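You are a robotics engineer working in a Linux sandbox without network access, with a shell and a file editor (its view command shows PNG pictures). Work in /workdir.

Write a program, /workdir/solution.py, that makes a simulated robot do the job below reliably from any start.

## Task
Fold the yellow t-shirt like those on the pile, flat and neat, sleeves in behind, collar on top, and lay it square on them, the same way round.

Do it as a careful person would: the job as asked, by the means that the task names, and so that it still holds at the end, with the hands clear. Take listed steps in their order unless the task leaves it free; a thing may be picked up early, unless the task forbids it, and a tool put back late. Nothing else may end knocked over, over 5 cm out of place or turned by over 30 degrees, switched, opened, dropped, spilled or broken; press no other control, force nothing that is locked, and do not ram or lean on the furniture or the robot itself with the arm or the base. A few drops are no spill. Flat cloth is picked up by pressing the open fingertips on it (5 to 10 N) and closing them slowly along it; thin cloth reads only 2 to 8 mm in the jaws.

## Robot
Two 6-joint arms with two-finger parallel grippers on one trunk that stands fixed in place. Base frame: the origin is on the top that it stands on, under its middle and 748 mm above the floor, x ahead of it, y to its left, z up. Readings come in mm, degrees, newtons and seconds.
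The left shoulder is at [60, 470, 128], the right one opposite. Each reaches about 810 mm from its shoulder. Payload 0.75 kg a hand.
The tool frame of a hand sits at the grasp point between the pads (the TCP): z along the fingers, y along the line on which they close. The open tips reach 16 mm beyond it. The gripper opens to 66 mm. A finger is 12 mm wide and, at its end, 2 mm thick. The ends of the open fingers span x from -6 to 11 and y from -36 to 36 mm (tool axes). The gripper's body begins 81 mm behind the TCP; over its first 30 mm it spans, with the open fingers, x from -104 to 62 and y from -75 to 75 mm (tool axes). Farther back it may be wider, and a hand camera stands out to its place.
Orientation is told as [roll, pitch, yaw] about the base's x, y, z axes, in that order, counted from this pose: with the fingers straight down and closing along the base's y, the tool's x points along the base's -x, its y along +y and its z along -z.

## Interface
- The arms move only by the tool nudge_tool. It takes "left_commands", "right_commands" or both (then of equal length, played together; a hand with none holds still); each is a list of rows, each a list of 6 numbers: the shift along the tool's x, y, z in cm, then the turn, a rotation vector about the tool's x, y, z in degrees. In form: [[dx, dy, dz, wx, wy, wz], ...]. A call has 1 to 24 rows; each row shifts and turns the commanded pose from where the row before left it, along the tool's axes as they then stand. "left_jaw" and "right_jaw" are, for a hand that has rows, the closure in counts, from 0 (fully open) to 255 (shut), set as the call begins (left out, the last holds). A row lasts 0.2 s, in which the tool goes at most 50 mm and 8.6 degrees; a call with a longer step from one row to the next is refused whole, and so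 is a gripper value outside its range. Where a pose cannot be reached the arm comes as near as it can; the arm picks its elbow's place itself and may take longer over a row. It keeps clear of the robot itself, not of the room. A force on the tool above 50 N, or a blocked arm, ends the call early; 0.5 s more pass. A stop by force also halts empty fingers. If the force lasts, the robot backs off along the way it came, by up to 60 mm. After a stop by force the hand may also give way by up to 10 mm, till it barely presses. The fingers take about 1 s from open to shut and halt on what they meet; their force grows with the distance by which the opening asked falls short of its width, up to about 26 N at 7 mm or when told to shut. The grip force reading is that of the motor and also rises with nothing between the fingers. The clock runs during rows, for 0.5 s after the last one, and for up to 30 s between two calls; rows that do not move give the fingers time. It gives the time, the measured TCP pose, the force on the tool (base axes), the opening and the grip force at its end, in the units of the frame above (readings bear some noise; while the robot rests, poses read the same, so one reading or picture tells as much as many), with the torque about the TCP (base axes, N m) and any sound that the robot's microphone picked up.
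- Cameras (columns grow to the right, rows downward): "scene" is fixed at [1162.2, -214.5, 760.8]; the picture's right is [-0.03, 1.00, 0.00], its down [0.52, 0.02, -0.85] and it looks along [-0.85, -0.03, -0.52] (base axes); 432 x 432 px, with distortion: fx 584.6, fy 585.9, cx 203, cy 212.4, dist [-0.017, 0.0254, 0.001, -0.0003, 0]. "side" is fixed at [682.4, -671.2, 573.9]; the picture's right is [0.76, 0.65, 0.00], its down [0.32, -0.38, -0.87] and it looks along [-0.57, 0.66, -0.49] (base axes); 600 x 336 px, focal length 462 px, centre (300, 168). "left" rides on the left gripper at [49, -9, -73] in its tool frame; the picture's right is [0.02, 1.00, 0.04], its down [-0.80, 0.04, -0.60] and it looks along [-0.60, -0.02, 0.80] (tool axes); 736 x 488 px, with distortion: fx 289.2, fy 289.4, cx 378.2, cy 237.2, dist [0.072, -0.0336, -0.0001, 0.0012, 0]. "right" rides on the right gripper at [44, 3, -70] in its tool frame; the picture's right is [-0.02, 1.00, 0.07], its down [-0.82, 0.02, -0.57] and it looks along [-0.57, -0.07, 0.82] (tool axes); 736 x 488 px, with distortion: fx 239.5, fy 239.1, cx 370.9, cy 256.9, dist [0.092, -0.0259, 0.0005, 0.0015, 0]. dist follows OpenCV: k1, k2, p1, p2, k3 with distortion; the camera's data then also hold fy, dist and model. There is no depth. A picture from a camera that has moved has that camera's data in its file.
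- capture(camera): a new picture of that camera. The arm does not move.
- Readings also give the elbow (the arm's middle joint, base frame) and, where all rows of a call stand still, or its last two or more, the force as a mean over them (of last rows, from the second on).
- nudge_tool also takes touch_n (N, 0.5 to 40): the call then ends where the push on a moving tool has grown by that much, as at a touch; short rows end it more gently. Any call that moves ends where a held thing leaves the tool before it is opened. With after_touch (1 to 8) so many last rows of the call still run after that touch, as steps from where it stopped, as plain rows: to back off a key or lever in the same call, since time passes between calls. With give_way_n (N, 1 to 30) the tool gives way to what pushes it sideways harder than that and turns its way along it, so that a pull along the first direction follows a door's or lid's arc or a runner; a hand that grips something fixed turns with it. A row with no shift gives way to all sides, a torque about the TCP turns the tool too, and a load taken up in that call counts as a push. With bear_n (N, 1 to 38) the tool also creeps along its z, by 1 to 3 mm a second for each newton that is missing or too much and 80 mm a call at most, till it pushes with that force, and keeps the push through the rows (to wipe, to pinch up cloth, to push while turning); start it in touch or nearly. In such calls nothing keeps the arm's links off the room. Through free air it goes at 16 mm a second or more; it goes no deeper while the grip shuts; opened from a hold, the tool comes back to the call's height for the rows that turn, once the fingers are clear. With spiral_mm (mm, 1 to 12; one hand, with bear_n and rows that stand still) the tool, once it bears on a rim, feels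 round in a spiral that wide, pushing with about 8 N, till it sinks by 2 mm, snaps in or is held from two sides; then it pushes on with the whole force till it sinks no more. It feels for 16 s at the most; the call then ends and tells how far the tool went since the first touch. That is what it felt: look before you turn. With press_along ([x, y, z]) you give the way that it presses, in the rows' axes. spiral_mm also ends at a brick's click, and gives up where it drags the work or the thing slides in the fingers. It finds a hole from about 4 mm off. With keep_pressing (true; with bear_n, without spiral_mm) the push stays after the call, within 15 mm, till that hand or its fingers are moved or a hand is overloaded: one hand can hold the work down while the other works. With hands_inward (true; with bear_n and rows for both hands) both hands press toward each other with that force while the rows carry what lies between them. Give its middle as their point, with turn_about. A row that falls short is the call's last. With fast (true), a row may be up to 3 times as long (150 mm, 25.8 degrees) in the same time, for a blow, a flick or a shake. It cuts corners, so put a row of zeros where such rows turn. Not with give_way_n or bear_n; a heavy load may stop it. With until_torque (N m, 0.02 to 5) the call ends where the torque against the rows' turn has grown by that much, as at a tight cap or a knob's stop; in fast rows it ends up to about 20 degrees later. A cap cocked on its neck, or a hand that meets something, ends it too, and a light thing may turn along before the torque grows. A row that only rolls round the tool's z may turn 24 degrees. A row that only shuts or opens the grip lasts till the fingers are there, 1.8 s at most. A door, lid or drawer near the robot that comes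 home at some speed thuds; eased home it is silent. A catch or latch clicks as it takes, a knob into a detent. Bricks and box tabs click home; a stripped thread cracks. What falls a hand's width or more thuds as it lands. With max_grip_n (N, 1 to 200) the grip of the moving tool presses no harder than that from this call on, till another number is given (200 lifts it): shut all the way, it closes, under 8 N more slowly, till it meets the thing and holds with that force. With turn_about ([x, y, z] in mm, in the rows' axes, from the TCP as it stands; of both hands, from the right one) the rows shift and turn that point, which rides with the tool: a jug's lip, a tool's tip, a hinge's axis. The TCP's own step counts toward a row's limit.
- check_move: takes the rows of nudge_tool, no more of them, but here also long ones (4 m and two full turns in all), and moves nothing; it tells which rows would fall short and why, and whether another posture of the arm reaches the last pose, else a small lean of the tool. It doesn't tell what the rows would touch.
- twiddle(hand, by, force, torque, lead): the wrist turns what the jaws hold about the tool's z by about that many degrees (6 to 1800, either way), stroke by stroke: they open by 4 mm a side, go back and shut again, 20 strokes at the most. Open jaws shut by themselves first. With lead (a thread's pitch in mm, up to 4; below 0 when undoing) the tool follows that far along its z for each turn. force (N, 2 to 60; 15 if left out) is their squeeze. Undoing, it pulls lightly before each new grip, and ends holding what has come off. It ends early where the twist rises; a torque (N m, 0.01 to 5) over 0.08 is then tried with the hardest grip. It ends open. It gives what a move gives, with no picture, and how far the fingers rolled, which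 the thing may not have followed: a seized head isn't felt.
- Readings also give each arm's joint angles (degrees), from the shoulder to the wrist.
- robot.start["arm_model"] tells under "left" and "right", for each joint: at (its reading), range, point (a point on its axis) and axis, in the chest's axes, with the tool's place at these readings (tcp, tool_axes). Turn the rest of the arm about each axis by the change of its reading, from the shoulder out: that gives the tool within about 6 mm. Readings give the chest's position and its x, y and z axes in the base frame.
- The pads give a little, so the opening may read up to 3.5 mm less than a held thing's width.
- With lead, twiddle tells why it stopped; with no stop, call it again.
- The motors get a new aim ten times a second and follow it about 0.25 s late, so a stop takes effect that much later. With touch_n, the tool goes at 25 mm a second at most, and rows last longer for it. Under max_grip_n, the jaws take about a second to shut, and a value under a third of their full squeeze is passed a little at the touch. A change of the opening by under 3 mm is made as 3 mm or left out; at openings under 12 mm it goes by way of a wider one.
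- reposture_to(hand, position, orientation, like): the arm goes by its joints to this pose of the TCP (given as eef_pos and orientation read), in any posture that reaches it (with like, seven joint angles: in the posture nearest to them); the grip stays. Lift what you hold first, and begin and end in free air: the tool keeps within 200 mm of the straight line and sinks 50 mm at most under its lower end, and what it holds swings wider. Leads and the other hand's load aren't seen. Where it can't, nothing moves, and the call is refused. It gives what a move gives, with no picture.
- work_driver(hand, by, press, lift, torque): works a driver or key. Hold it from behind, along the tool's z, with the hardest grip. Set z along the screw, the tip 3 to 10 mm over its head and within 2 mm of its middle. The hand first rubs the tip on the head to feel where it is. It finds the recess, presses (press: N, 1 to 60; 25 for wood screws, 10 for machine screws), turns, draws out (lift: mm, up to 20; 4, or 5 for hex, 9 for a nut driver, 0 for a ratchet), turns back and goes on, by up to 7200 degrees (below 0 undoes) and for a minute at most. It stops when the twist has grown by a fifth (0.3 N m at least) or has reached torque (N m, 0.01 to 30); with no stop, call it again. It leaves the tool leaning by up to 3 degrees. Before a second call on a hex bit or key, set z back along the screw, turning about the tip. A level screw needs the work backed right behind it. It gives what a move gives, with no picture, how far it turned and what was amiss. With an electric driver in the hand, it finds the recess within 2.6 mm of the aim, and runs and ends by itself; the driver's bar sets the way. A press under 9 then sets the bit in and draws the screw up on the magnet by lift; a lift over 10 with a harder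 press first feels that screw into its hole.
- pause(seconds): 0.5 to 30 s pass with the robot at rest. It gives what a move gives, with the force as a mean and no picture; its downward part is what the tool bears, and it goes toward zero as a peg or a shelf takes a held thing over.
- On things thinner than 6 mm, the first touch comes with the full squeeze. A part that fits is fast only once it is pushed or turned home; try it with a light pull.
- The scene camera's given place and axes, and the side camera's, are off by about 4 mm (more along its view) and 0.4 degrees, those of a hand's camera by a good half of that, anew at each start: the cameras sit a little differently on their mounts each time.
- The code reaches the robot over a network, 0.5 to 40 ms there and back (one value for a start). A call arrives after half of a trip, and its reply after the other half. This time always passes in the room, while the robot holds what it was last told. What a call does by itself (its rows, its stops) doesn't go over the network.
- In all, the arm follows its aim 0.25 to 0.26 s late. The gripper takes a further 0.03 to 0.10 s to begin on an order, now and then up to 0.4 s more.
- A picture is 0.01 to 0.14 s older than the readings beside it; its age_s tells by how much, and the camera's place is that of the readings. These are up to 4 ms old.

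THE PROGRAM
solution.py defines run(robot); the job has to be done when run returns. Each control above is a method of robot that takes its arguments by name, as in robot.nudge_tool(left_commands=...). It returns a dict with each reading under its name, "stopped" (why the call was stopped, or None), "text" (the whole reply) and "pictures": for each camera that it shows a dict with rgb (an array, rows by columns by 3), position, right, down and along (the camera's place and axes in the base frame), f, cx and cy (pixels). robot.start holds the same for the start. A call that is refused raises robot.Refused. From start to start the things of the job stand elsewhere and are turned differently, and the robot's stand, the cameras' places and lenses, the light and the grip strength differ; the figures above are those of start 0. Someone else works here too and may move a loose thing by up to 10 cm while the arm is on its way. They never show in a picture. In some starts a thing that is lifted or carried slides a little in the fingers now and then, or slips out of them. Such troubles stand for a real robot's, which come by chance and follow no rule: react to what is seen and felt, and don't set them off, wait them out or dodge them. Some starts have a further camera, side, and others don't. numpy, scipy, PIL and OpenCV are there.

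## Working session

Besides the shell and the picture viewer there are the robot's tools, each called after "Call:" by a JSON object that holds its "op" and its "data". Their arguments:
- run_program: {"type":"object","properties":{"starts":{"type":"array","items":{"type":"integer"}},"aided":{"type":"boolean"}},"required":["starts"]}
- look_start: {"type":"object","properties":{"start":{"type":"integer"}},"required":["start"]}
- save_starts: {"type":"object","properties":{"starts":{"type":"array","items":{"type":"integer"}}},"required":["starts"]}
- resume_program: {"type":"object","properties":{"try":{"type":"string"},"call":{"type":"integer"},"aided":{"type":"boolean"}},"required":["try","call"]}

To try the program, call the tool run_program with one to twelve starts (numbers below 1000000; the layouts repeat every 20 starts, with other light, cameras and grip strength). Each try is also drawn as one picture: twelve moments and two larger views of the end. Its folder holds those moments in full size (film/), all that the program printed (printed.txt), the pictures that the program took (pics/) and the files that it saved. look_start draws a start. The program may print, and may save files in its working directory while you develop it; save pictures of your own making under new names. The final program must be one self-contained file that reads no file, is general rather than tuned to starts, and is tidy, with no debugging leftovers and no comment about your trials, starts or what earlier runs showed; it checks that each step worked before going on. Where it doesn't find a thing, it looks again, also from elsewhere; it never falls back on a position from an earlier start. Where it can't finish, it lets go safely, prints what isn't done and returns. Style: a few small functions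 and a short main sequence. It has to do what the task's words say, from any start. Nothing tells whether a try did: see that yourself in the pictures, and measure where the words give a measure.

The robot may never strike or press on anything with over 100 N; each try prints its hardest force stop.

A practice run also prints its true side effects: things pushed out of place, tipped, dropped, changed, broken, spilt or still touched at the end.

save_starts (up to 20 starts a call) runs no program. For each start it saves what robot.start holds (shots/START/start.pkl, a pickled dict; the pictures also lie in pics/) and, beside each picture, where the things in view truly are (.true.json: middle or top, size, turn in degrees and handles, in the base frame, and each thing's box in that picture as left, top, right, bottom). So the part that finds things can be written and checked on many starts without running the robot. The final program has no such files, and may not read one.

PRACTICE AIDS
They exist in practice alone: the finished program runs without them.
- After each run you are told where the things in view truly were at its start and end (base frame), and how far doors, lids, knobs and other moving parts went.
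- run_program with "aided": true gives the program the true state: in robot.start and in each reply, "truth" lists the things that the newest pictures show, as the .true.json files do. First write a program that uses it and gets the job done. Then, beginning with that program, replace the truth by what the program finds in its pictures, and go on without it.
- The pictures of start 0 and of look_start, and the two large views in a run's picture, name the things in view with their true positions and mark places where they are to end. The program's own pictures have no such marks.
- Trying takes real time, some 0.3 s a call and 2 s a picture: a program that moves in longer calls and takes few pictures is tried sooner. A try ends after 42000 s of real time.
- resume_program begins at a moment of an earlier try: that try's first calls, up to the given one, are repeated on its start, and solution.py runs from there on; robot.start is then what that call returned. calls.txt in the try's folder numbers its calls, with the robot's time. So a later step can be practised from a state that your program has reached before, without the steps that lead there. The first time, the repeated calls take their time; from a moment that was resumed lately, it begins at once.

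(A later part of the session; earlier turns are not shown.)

View /workdir/view/a.png

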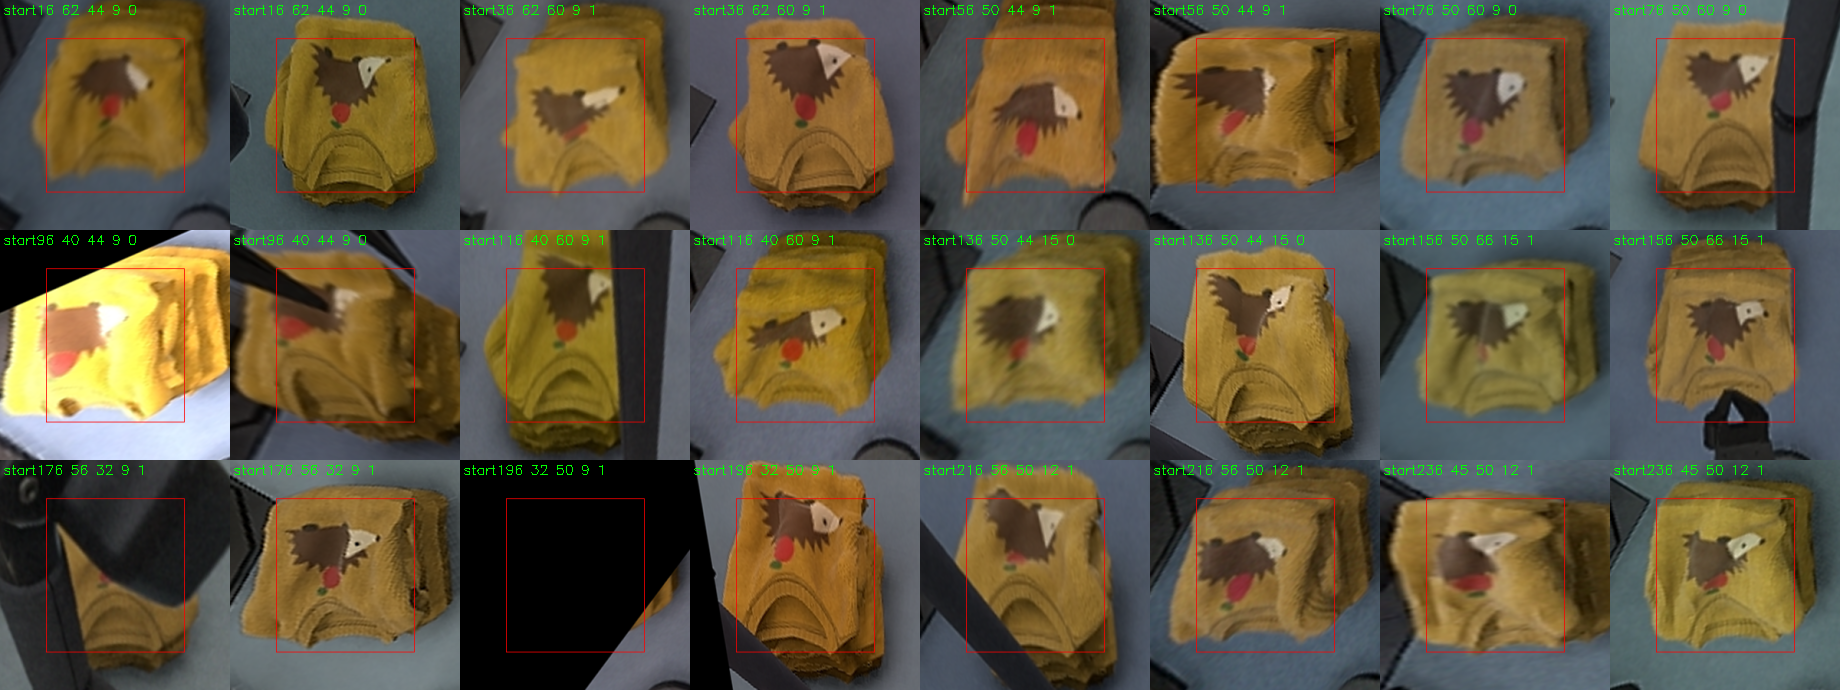

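```bash
cd /workdir && ls && cat src/motion.py && cat src/dbg.py
```

```text
lib0.py
log.txt
pics
runs
shots
solution.py
src
start0
tools
view
import numpy as np
from scipy.spatial.transform import Rotation

HANDS = ("left", "right")
SHOULDER = {"left": np.array([60.0, 470.0, 128.0]), "right": np.array([60.0, -470.0, 128.0])}
UPPER_ARM, FOREARM, HAND, ELBOW_SET = 305.9, 300.0, 199.7, 11.3
TIP = np.array([2.5, 0.0, 16.0])
HAND_BALLS = np.array([[0, 0, -55, 25], [45, 0, -85, 22], [-78, 0, -102, 40], [0, 52, -100, 32],
                       [0, -52, -100, 32], [0, 0, -145, 42], [0, 0, -200, 42]], float)


def about(axis, degrees):
    """Rotation matrices about a base axis (0, 1, 2) for an array of angles."""
    a = np.radians(np.asarray(degrees, float))
    i, j = (axis + 1) % 3, (axis + 2) % 3
    m = np.zeros(a.shape + (3, 3))
    m[..., axis, axis] = 1
    m[..., i, i] = m[..., j, j] = np.cos(a)
    m[..., j, i], m[..., i, j] = np.sin(a), -np.sin(a)
    return m


def heading(degrees):
    return np.array([np.cos(np.radians(degrees)), np.sin(np.radians(degrees))])


def bearing(v):
    return np.degrees(np.arctan2(v[1], v[0]))


def wrap(degrees):
    return (degrees + 180) % 360 - 180


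def attitude(yaw, tilt=0.0, roll=0.0):
    """Tool axes for a pinched ridge along yaw; the fingers point along it by tilt, to its left by roll."""
    return about(2, yaw) @ about(0, roll) @ about(1, 180 - np.asarray(tilt, float))


def forward(hand, q):
    """Fingertip position and tool axes for six joint angles."""
    waist = about(2, q[0])
    forearm = waist @ about(1, q[1] + q[2])
    axes = forearm @ about(2, q[3]) @ about(1, q[4]) @ about(2, q[5])
    wrist = SHOULDER[hand] + UPPER_ARM * (waist @ about(1, q[1] + ELBOW_SET))[:, 2] + FOREARM * forearm[:, 2]
    return wrist + axes @ (TIP + [0, 0, HAND]), axes


def inverse(hand, tip, axes):
    """Joint angles, elbow and shoulder-to-wrist distance for fingertip poses."""
    w = tip - axes @ (TIP + [0, 0, HAND]) - SHOULDER[hand]
    span = np.linalg.norm(w, axis=-1)
    waist = np.degrees(np.arctan2(w[..., 1], w[..., 0]))
    line = np.degrees(np.arccos(w[..., 2] / span))

    def corner(near, far):
        return np.degrees(np.arccos(np.clip((near ** 2 + span ** 2 - far ** 2) / (2 * near * span), -1, 1)))

    upper, fore = line - corner(UPPER_ARM, FOREARM), line + corner(FOREARM, UPPER_ARM)
    m = np.swapaxes(about(2, waist) @ about(1, fore), -1, -2) @ axes
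    wrist = np.degrees([np.arctan2(m[..., 1, 2], m[..., 0, 2]), np.arccos(np.clip(m[..., 2, 2], -1, 1)),
                        np.arctan2(m[..., 2, 1], -m[..., 2, 0])])
    elbow = SHOULDER[hand] + UPPER_ARM * (about(2, waist) @ about(1, upper))[..., 2]
    return np.stack([waist, upper - ELBOW_SET, fore - upper + ELBOW_SET, *wrist], -1), elbow, span


def arm_balls(hand, tip, axes, elbow=None):
    """Centres and radii of balls that cover the hand and the forearm."""
    elbow = inverse(hand, tip, axes)[1] if elbow is None else elbow
    balls = np.asarray(tip)[..., None, :] + (HAND_BALLS[:, :3] - TIP) @ np.swapaxes(axes, -1, -2)
    wrist = balls[..., -1:, :]
    forearm = wrist + np.linspace(0.2, 1, 5)[:, None] * (elbow[..., None, :] - wrist)
    return np.concatenate([balls, forearm], -2), np.r_[HAND_BALLS[:, 3], 40, 36, 32, 40, 48]


def strain(hand, tip, axes, floor=0.0, obstacles=None):
    """By how much (mm or degrees) poses pass the arm's limits or come too near to anything; 0 is fine."""
    q, elbow, span = inverse(hand, tip, axes)
    balls, radii = arm_balls(hand, tip, axes, elbow)
    bottom = balls[..., 2] - radii
    mast = np.linalg.norm(balls[..., :2], axis=-1) - radii - np.interp(bottom, [50, 70, 140], [58, 40, 25])
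    own = np.linalg.norm(balls[..., :7, :2] - SHOULDER[hand][:2], axis=-1) - radii[:7] - 95
    over = [span - 598, q[..., 1] - 67, -70 - q[..., 1], q[..., 2] - 172, abs(q[..., 3]) - 115,
            14 - q[..., 4], q[..., 4] - 121, abs(q[..., 5]) - 168,
            floor + 10 - bottom.min(-1), 12 - mast.min(-1), -own.min(-1)]
    if obstacles is not None:
        gaps = np.linalg.norm(balls[..., None, :] - obstacles[0], axis=-1) - radii[:, None] - obstacles[1]
        over.append(8 - gaps.min((-1, -2)))
    return np.maximum(over, 0).sum(0)


LEAN_GRID = (np.arange(-45, 46, 15.0), np.arange(-45, 76, 7.5), np.arange(-75, 76, 7.5))


def lean_along(hand, tips, yaws, wishes, weights, floor=0.0, obstacles=None):
    """The smoothest (twist, tilt, roll) along a path that keeps near the wishes and within reach."""
    grid = np.stack(np.meshgrid(*LEAN_GRID, indexing="ij"), -1)
    turned = attitude(*np.moveaxis(grid, -1, 0))
    totals = []
    for k, (tip, yaw, wish, weight) in enumerate(zip(tips, yaws, wishes, weights)):
        cost = ((grid - wish) ** 2 * weight).sum(-1)
        cost += 3000 * strain(hand, tip, about(2, yaw) @ turned, floor, obstacles and obstacles[k])
        if totals:
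            before = totals[-1]
            for axis, values in enumerate(LEAN_GRID):
                jump = 4 * (values[:, None] - values) ** 2
                before = np.moveaxis((np.moveaxis(before, axis, -1)[..., None, :] + jump).min(-1), -1, axis)
            cost += before
        totals.append(cost.ravel().reshape(cost.shape))
    grid, leans = grid.reshape(-1, 3), []
    for total in totals[::-1]:
        jump = 4 * ((grid - leans[-1]) ** 2).sum(-1) if leans else 0
        leans.append(grid[np.argmin(total.ravel() + jump)])
    return np.array(leans[::-1])


class Arms:
    """Both arms, moved by absolute fingertip poses."""

    def __init__(self, robot):
        self.robot = robot
        self.readings = dict(robot.pause(seconds=0.5))
        self.aim = {hand: self.measured(hand) for hand in HANDS}

    def measured(self, hand):
        axes = Rotation.from_euler("xyz", self.readings[hand + "_orientation"], degrees=True).as_matrix() @ attitude(0)
        return np.array(self.readings[hand + "_eef_pos"]) + axes @ TIP, axes

    def width(self, hand):
        return self.readings[hand + "_grip_width"]

    def follow(self, paths, step=40.0, opening=None, rest=0):
        """Pass through the poses, all hands in step. Returns why it stopped, or None."""
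        paths = {hand: [self.aim[hand], *path] for hand, path in paths.items()}
        poses = {hand: [] for hand in paths}
        for legs in zip(*(zip(path, path[1:]) for path in paths.values())):
            turns = [Rotation.from_matrix(b[1] @ a[1].T).as_rotvec() for a, b in legs]
            count = int(np.ceil(max(1, *(np.linalg.norm(b[0] - a[0]) / step for a, b in legs),
                                    *(np.degrees(np.linalg.norm(turn)) / 8.4 for turn in turns))))
            for hand, (a, b), turn in zip(paths, legs, turns):
                poses[hand] += [(a[0] + f * (b[0] - a[0]), Rotation.from_rotvec(f * turn).as_matrix() @ a[1])
                                for f in np.arange(1, count + 1) / count]
        poses = {hand: path + path[-1:] * rest for hand, path in poses.items()}
        for first in range(0, max(map(len, poses.values())), 24):
            stopped = self.nudge({hand: path[first:first + 24] for hand, path in poses.items()}, opening)
            if stopped:
                return stopped

    def nudge(self, poses, opening):
        args = {}
        for hand, path in poses.items():
            args[hand + "_commands"] = [
                [*(r0.T @ (p1 - r1 @ TIP - p0 + r0 @ TIP) / 10).tolist(),
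                 *Rotation.from_matrix(r0.T @ r1).as_rotvec(degrees=True).tolist()]
                for (p0, r0), (p1, r1) in zip([self.aim[hand], *path], path)]
            self.aim[hand] = path[-1]
            if opening is not None:
                args[hand + "_jaw"] = int(round(255 * (1 - opening / 66)))
        self.readings.update(self.robot.nudge_tool(**args))
        stopped = self.readings["stopped"]
        log_move(self, poses) #DBG
        for hand in poses:
            if stopped or np.linalg.norm(self.measured(hand)[0] - self.aim[hand][0]) > 35:
                self.aim[hand] = self.measured(hand)
        return stopped

    def travel(self, goals, opening=None):
        """Free move with empty hands, straight in the joints."""
        ends = {hand: (inverse(hand, *self.aim[hand])[0], inverse(hand, *goal)[0]) for hand, goal in goals.items()}
        count = int(max(np.abs((b - a) * [2, 1.5, 1.5, 1, 1, 1]).max() for a, b in ends.values()) / 20) + 1
        paths = {hand: [forward(hand, a + (b - a) * f) for f in np.arange(1, count + 1) / count]
                 for hand, (a, b) in ends.items()}
        return self.follow(paths, 46, opening)
import time, pickle
T0=time.time()
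def dbg(*a,**k):
    with open('log.txt','a') as f: print(*a,file=f)
def log_move(a, poses):
    l=a.readings
    for h in poses:
        p,R=a.measured(h)
        extra=[x for x in l['text'].split('\n') if 'short' in x or 'reach' in x or 'sound' in x or 'slid' in x]
        dbg(f"[{time.time()-T0:.0f}] t{l['clock']} {h[0]} aim",a.aim[h][0].round(0),'err',(p-a.aim[h][0]).round(1),np.degrees(Rotation.from_matrix(R@a.aim[h][1].T).magnitude()).round(1),'F',l[h+'_force'],'w',l[h+'_grip_width'],l['stopped'] or '',*extra,flush=True)
def snap(robot,*cams):
    R=[robot.capture(camera=c) for c in cams]
    for t in sum([r.get("truth",[]) for r in R],[]):
        if t['name'].startswith('yellow'):
            dbg('   T',{k:v for k,v in t.items() if k not in('name','box')}); return t
```

```bash
cd /workdir && cat src/exp.py && cat /tmp/s.py && cat /tmp/a.py && cat tools/geo.py tools/sheet.py tools/fake.py
```

```text
def xyz(p,z): return np.array([p[0],p[1],z],float)
def best_grasp(h,p,ridge,table,turn=0,obst=None,want=0):
    c=[]
    for yaw in (ridge,ridge+180):
        for t in LEAN_GRID[1]:
            if abs(t)>45: continue
            R=attitude(yaw,t)
            s=strain(h,xyz(p,table+5),R,table,obst)+strain(h,xyz(p,table+45),R,table,obst)
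            q=inverse(h,xyz(p,table),R)[0]
            c.append((100*s+abs(t-want)+(10 if t<0 else 0)+0.3*abs(q[5]-turn/2),yaw,t))
    dbg(h,'grasp',np.round(min(c),1)); return min(c)[1:]
def pinch(a,pts,G,table,opening=36,depth=3,force=9):
    R={h:attitude(*G[h]) for h in pts}
    a.travel({h:(xyz(pts[h],table+45),R[h]) for h in pts},opening)
    k={h:2e5/np.sum((pts[h]-SHOULDER[h][:2])**2)+0.5 for h in pts}
    a.follow({h:[(xyz(pts[h],table+2+8.5*abs(np.sin(np.radians(G[h][1])))-force/k[h]),R[h])] for h in pts},step=12)
    for _ in range(3):
        lack={h:force-a.readings[h+'_force'][2] for h in pts}
        if all(-6<v<2.5 for v in lack.values()): break
        a.follow({h:[(a.aim[h][0]-[0,0,np.clip(lack[h]/k[h],-6,7)],R[h])] for h in pts})
    snap(a.robot,*pts)
    a.follow({h:[(a.aim[h][0]+[0,0,.1],R[h])] for h in pts},opening=0,step=.01)
    snap(a.robot,*pts)
def carry(a,G,keys,table,step=25,stops=()):
    # keys: (centre, angle of right->left line, height, lean direction angle, lean, weight)
    d=np.linalg.norm((a.aim['left'][0]-a.aim['right'][0])[:2]); ang0=keys[0][2]
    K=np.array(keys,float); S=[K[0]]; idx=[]
    for k0,k1 in zip(K,K[1:]):
        n=int(np.ceil((np.linalg.norm((k1-k0)[[0,1,3]])+abs(np.radians(k1[2]-k0[2]))*d/2)/45))
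        S+=[k0+(k1-k0)*f/n for f in range(1,n+1)]; idx.append(len(S))
    S=np.array(S); paths={}; obst=None
    for h,sg in (('left',1),('right',-1)):
        tips=[xyz(s[:2]+sg*d/2*heading(s[2]),table+s[3]) for s in S]
        yaws=G[h][0]+S[:,2]-ang0
        side=np.sign(np.cos(np.radians(G[h][0]-ang0)))
        wish=[(0,G[h][1],side*s[4]) for s in S]; w=[(4,1.5,s[5]) for s in S]; w[0]=(50,50,50)
        L=lean_along(h,tips,yaws,wish,w,table,obst)
        paths[h]=[(p,attitude(y+l[0],l[1],l[2])) for p,y,l in zip(tips,yaws,L)]
        dbg(h,[tuple(int(x) for x in l) for l in L],'strain',max(strain(h,*p,table) for p in paths[h]))
        obst=[arm_balls(h,*p) for p in paths[h]]
    f=1
    for e in [idx[i] for i in stops]+[len(S)]:
        a.follow({h:p[f:e] for h,p in paths.items()},step=step); f=e
        snap(a.robot,'side','scene')
def release(a,hands,opening=26):
    a.follow({h:[(a.aim[h][0]+[0,0,3],a.aim[h][1])] for h in hands},opening=opening,step=1)
    a.follow({h:[(a.aim[h][0]-35*a.aim[h][1][:,2],a.aim[h][1]),(a.aim[h][0]-35*a.aim[h][1][:,2]+[0,0,25],a.aim[h][1])] for h in hands},step=20)
LOOK={'left':(np.array([270,220,300.]),attitude(-60,-8)),'right':(np.array([270,-240,300.]),attitude(55,-12))}
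def look(a):
    a.travel(LOOK,66); return snap(a.robot,'left','right','side','scene')
def frame(T):
    oc=np.array(T['own_corners'])[:,:2]; o=(oc[0]+oc[1])/2; return o,bearing(np.array(T['neck'][:2])-o)
def at(o,ang,al,s): return o+al*heading(ang)+s*heading(ang+90)
VAR={270.3: (62, 44, 9, 0), 212.0: (62, 60, 9, 1), 190.8: (50, 44, 9, 1), 204.2: (50, 60, 9, 0), 217.1: (40, 44, 9, 0), 248.6: (40, 60, 9, 1), 272.9: (50, 44, 15, 0), 218.4: (50, 66, 15, 1), 259.8: (56, 32, 9, 1), 160.2: (32, 50, 9, 1), 201.3: (56, 50, 12, 1), 252.9: (45, 50, 12, 1)}

def run(robot):
    hs,hop,hf,mode=VAR[round(float(robot.start['pictures']['left']['f']),1)]; print('VAR',hs,hop,hf,mode)
    a=Arms(robot)
    T=look(a); o,ang=frame(T); table=T["own_corners"][0][2]-2
    P=[t for t in robot.capture(camera='left')['truth'] if t['name'].startswith('folded')][0]
    pts={'left':at(o,ang,24,78),'right':at(o,ang,352,82)}
    G={h:best_grasp(h,pts[h],ang,table,turn=-115) for h in pts}
    pinch(a,pts,G,table)
    A=-120; O=np.array([275,-180])-199*heading(A)
    m=lambda o,an,s: at(o,an,187,s)
    carry(a,G,[(*m(o,ang,78),ang+181.4,3,0,.1),(*m(o,ang,60),ang+180,80,0,.1),(*m(o,ang,0),ang+160,300,0,.1),(*m(O,A,-170),A+180,340,0,.1),(*m(O,A,-225),A+180,305,0,.1),(*m(O,A,-120),A+180,150,10,.1),(*m(O,A,15),A+181,25,40,.3),(*m(O,A,70),A+181.4,14,45,1)],table,step=35)
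    release(a,HANDS); T=look(a)
    N=np.array(T['neck'][:2]); C=np.array(T['own_corners'][1][:2])
    if 'Fake' in str(type(robot)): N=at(O,A,385,0); C=at(O,A,0,-151)
    pts={'left':at(C,A,22,72),'right':at(N,A,-33,-82)}
    G={h:best_grasp(h,pts[h],A,table) for h in pts}
    pinch(a,pts,G,table)
    c=(pts['left']+pts['right'])/2; L=bearing(pts['left']-pts['right']); m=lambda s: c+s*heading(L-90)
    carry(a,G,[(*m(0),L,3,0,.1),(*m(18),L,50,0,.1),(*m(128),L,160,0,.1),(*m(88),L,120,-10,.1),(*m(30),L,35,-40,.3),(*m(8),L,16,-45,2)],table,step=30)
    release(a,HANDS); T=look(a)
    N=np.array(T['neck'][:2]); C=np.mean(T['own_corners'][:2],0)[:2]
    if 'Fake' in str(type(robot)): N=at(O,A,385,0); C=O
    A=bearing(N-C); O=N-385*heading(A); O=O+heading(A+90)*((np.mean(T['corners'],0)[:2]-O)@heading(A+90))*('Fake' not in str(type(robot)))
    pts={'left':at(O,A,200,-hs),'right':at(O,A,200,hs)}
    t=37.5 if hs>55 else 45
    G={'left':(A+90,t),'right':(A-90,t)}
    dbg('H',O,A,[strain(h,xyz(pts[h],table+6),attitude(*G[h]),table) for h in G])
    pinch(a,pts,G,table,opening=hop,force=hf)
    Ap=P['yaw']-270; c=np.array(P['centre'][:2]); zt=P['foot_top_z'][1]-table
    n=lambda s: c-s*heading(Ap)
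    lay=[(*n(-95),Ap-90,zt+200,0,.1),(*n(-15),Ap-90,zt+100,15,.1),(*n(55),Ap-90,zt+30,45,.3)] if mode==0 else [(*n(-75),Ap-90,zt+200,0,.1),(*n(-55),Ap-90,zt+170,0,.1),(*n(20),Ap-90,zt+120,25,.1),(*n(68),Ap-90,zt+55,45,.3)]
    carry(a,G,[(*at(O,A,200,0),A-90,8,0,.1),(*at(O,A,200,0),A-90,230,0,.1),(*at(O,A,150,0),A-100,zt+215,0,.1),*lay,(*n(100-hop*.4),Ap-90,zt+24,50,2)],table,stops=(0,2),step=32)
    release(a,HANDS); T=look(a)
import sys,glob,re; sys.path.insert(0,'tools')
from geo import *; from sheet import sheet
ims=[];Ls=[]
for d in sorted(glob.glob('runs/%s_*'%sys.argv[1]),key=lambda d:int(d.split('start')[1])):
    lines=open(d+'/log.txt').read().split('\n')
    t=[eval(l[4:]) for l in lines if l.startswith('   T')][-1]
    y=np.radians(210); u=np.array([np.cos(y),np.sin(y),0]); v=np.array([-u[1],u[0],0]); o=np.array([182,197,68.])
    g=lambda q:(int((q-o)@u),int((q-o)@v),int(q[2]))
    i=[k for k,l in enumerate(lines) if l.startswith('H ')]
    w=[re.search(r' w (\S+)',l).group(1) for l in lines[i[0]:] if ' w ' in l and float(re.search(r' w (\S+)',l).group(1))<20][:4] if i else ''
    var=open(d+'/printed.txt').read().split('\n')[0]
    print(d[9:],var,w,'own',[g(q) for q in t['own_corners']],'neck',g(t['neck']),'top',t['top_z'],sum('stopped' in l for l in lines),[l[:12] for l in lines if l.startswith('[')][-1])
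    p=load(sorted(glob.glob(d+'/pics/*scene.png'))[-1]); q=load(sorted(glob.glob(d+'/pics/*side.png'))[-1])
    for p in (p,q):
        Aa,S=np.meshgrid(np.arange(-150,150),np.arange(-150,150),indexing='ij')
        uv=project(p,o+Aa[...,None]*u+S[...,None]*v).astype(np.float32)
        im=cv2.remap(np.ascontiguousarray(p['rgb']),uv[...,0],uv[...,1],cv2.INTER_CUBIC)[...,::-1].copy()
        cv2.rectangle(im,(60,50),(240,250),(0,0,255),1); ims.append(im); Ls.append(d[9:]+var[3:])
sheet(ims,'view/a.png',8,230,Ls)
import numpy as np, cv2, pickle, json
def load(f):
    p=json.load(open(f.replace('.png','.json'))); p['rgb']=cv2.imread(f)[...,::-1]; return p
def project(p,P):
    R=np.array([p['right'],p['down'],p['along']]); q=(np.asarray(P,float)-p['position'])@R.T
    z=np.maximum(q[...,2],1e-3); x,y=q[...,0]/z,q[...,1]/z
    k1,k2,p1,p2,k3=p.get('dist',[0]*5); r2=x*x+y*y
    bad=(q[...,2]<1)|(r2>4); r2=np.minimum(r2,4)
    s=1+k1*r2+k2*r2**2+k3*r2**3
    bad|=(1+3*k1*r2+5*k2*r2**2)<0.2
    u=p['f']*(x*s+2*p1*x*y+p2*(r2+2*x*x))+p['cx']; v=p.get('fy',p['f'])*(y*s+p1*(r2+2*y*y)+2*p2*x*y)+p['cy']
    return np.stack([np.where(bad,-1e4,u),np.where(bad,-1e4,v)],-1)
def top(p,z=0,xr=(-300,800),yr=(-800,700),res=2):
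    X,Y=np.meshgrid(np.arange(xr[1],xr[0],-res),np.arange(yr[1],yr[0],-res),indexing='ij')
    uv=project(p,np.stack([X,Y,X*0+z],-1)).astype(np.float32)
    return cv2.remap(np.ascontiguousarray(p['rgb']),uv[...,0],uv[...,1],cv2.INTER_LINEAR)
import sys, cv2, numpy as np
def sheet(files,out,cols,w=None,labels=None):
    ims=[cv2.imread(f) if isinstance(f,str) else f for f in files]
    w=w or ims[0].shape[1]
    ims=[cv2.resize(i,(w,int(i.shape[0]*w/i.shape[1])),interpolation=cv2.INTER_AREA) for i in ims]
    h=max(i.shape[0] for i in ims)
    rows=(len(ims)+cols-1)//cols
    S=np.zeros((rows*h,cols*w,3),np.uint8)
    for k,i in enumerate(ims):
        i=i.copy()
        l=labels[k] if labels else (files[k][-28:] if isinstance(files[k],str) else str(k))
        cv2.putText(i,str(l),(3,14),0,0.45,(0,255,0),1)
        S[k//cols*h:k//cols*h+i.shape[0],k%cols*w:k%cols*w+w]=i
    cv2.imwrite(out,S)
if __name__=='__main__':
    sheet(sys.argv[4:],sys.argv[1],int(sys.argv[2]),int(sys.argv[3]))
import sys,pickle,json,numpy as np,importlib.util
from scipy.spatial.transform import Rotation
D=np.diag([-1.,1,-1])
class Fake:
    def __init__(s,n):
        s.start=pickle.load(open(f'/workdir/shots/{n}/start.pkl','rb')); s.r=dict(s.start); s.r['text']=''
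        s.r['truth']=s.start['truth']=json.load(open(f'/workdir/shots/{n}/pics/000_side.true.json'))['things']
    def pause(s,seconds): return s.r
    def capture(s,camera): return s.r
    def nudge_tool(s,**k):
        for h in('left','right'):
            p=np.array(s.r[h+'_eef_pos']); R=Rotation.from_euler('xyz',s.r[h+'_orientation'],degrees=True).as_matrix()@D
            for r in k.get(h+'_commands',[]):
                assert np.linalg.norm(r[:3])<=5 and np.linalg.norm(r[3:])<=8.6,r
                p=p+R@r[:3]*10; R=R@Rotation.from_rotvec(r[3:],degrees=True).as_matrix(); n=len(k[h+'_commands'])
            s.r[h+'_eef_pos']=p; s.r[h+'_orientation']=Rotation.from_matrix(R@D).as_euler('xyz',degrees=True)
        s.r['clock']=round(s.r['clock']+.5+.2*n,1); return s.r
if __name__=='__main__':
    sys.path.insert(0,'/workdir'); import solution; solution.run(Fake(int(sys.argv[1])))
```

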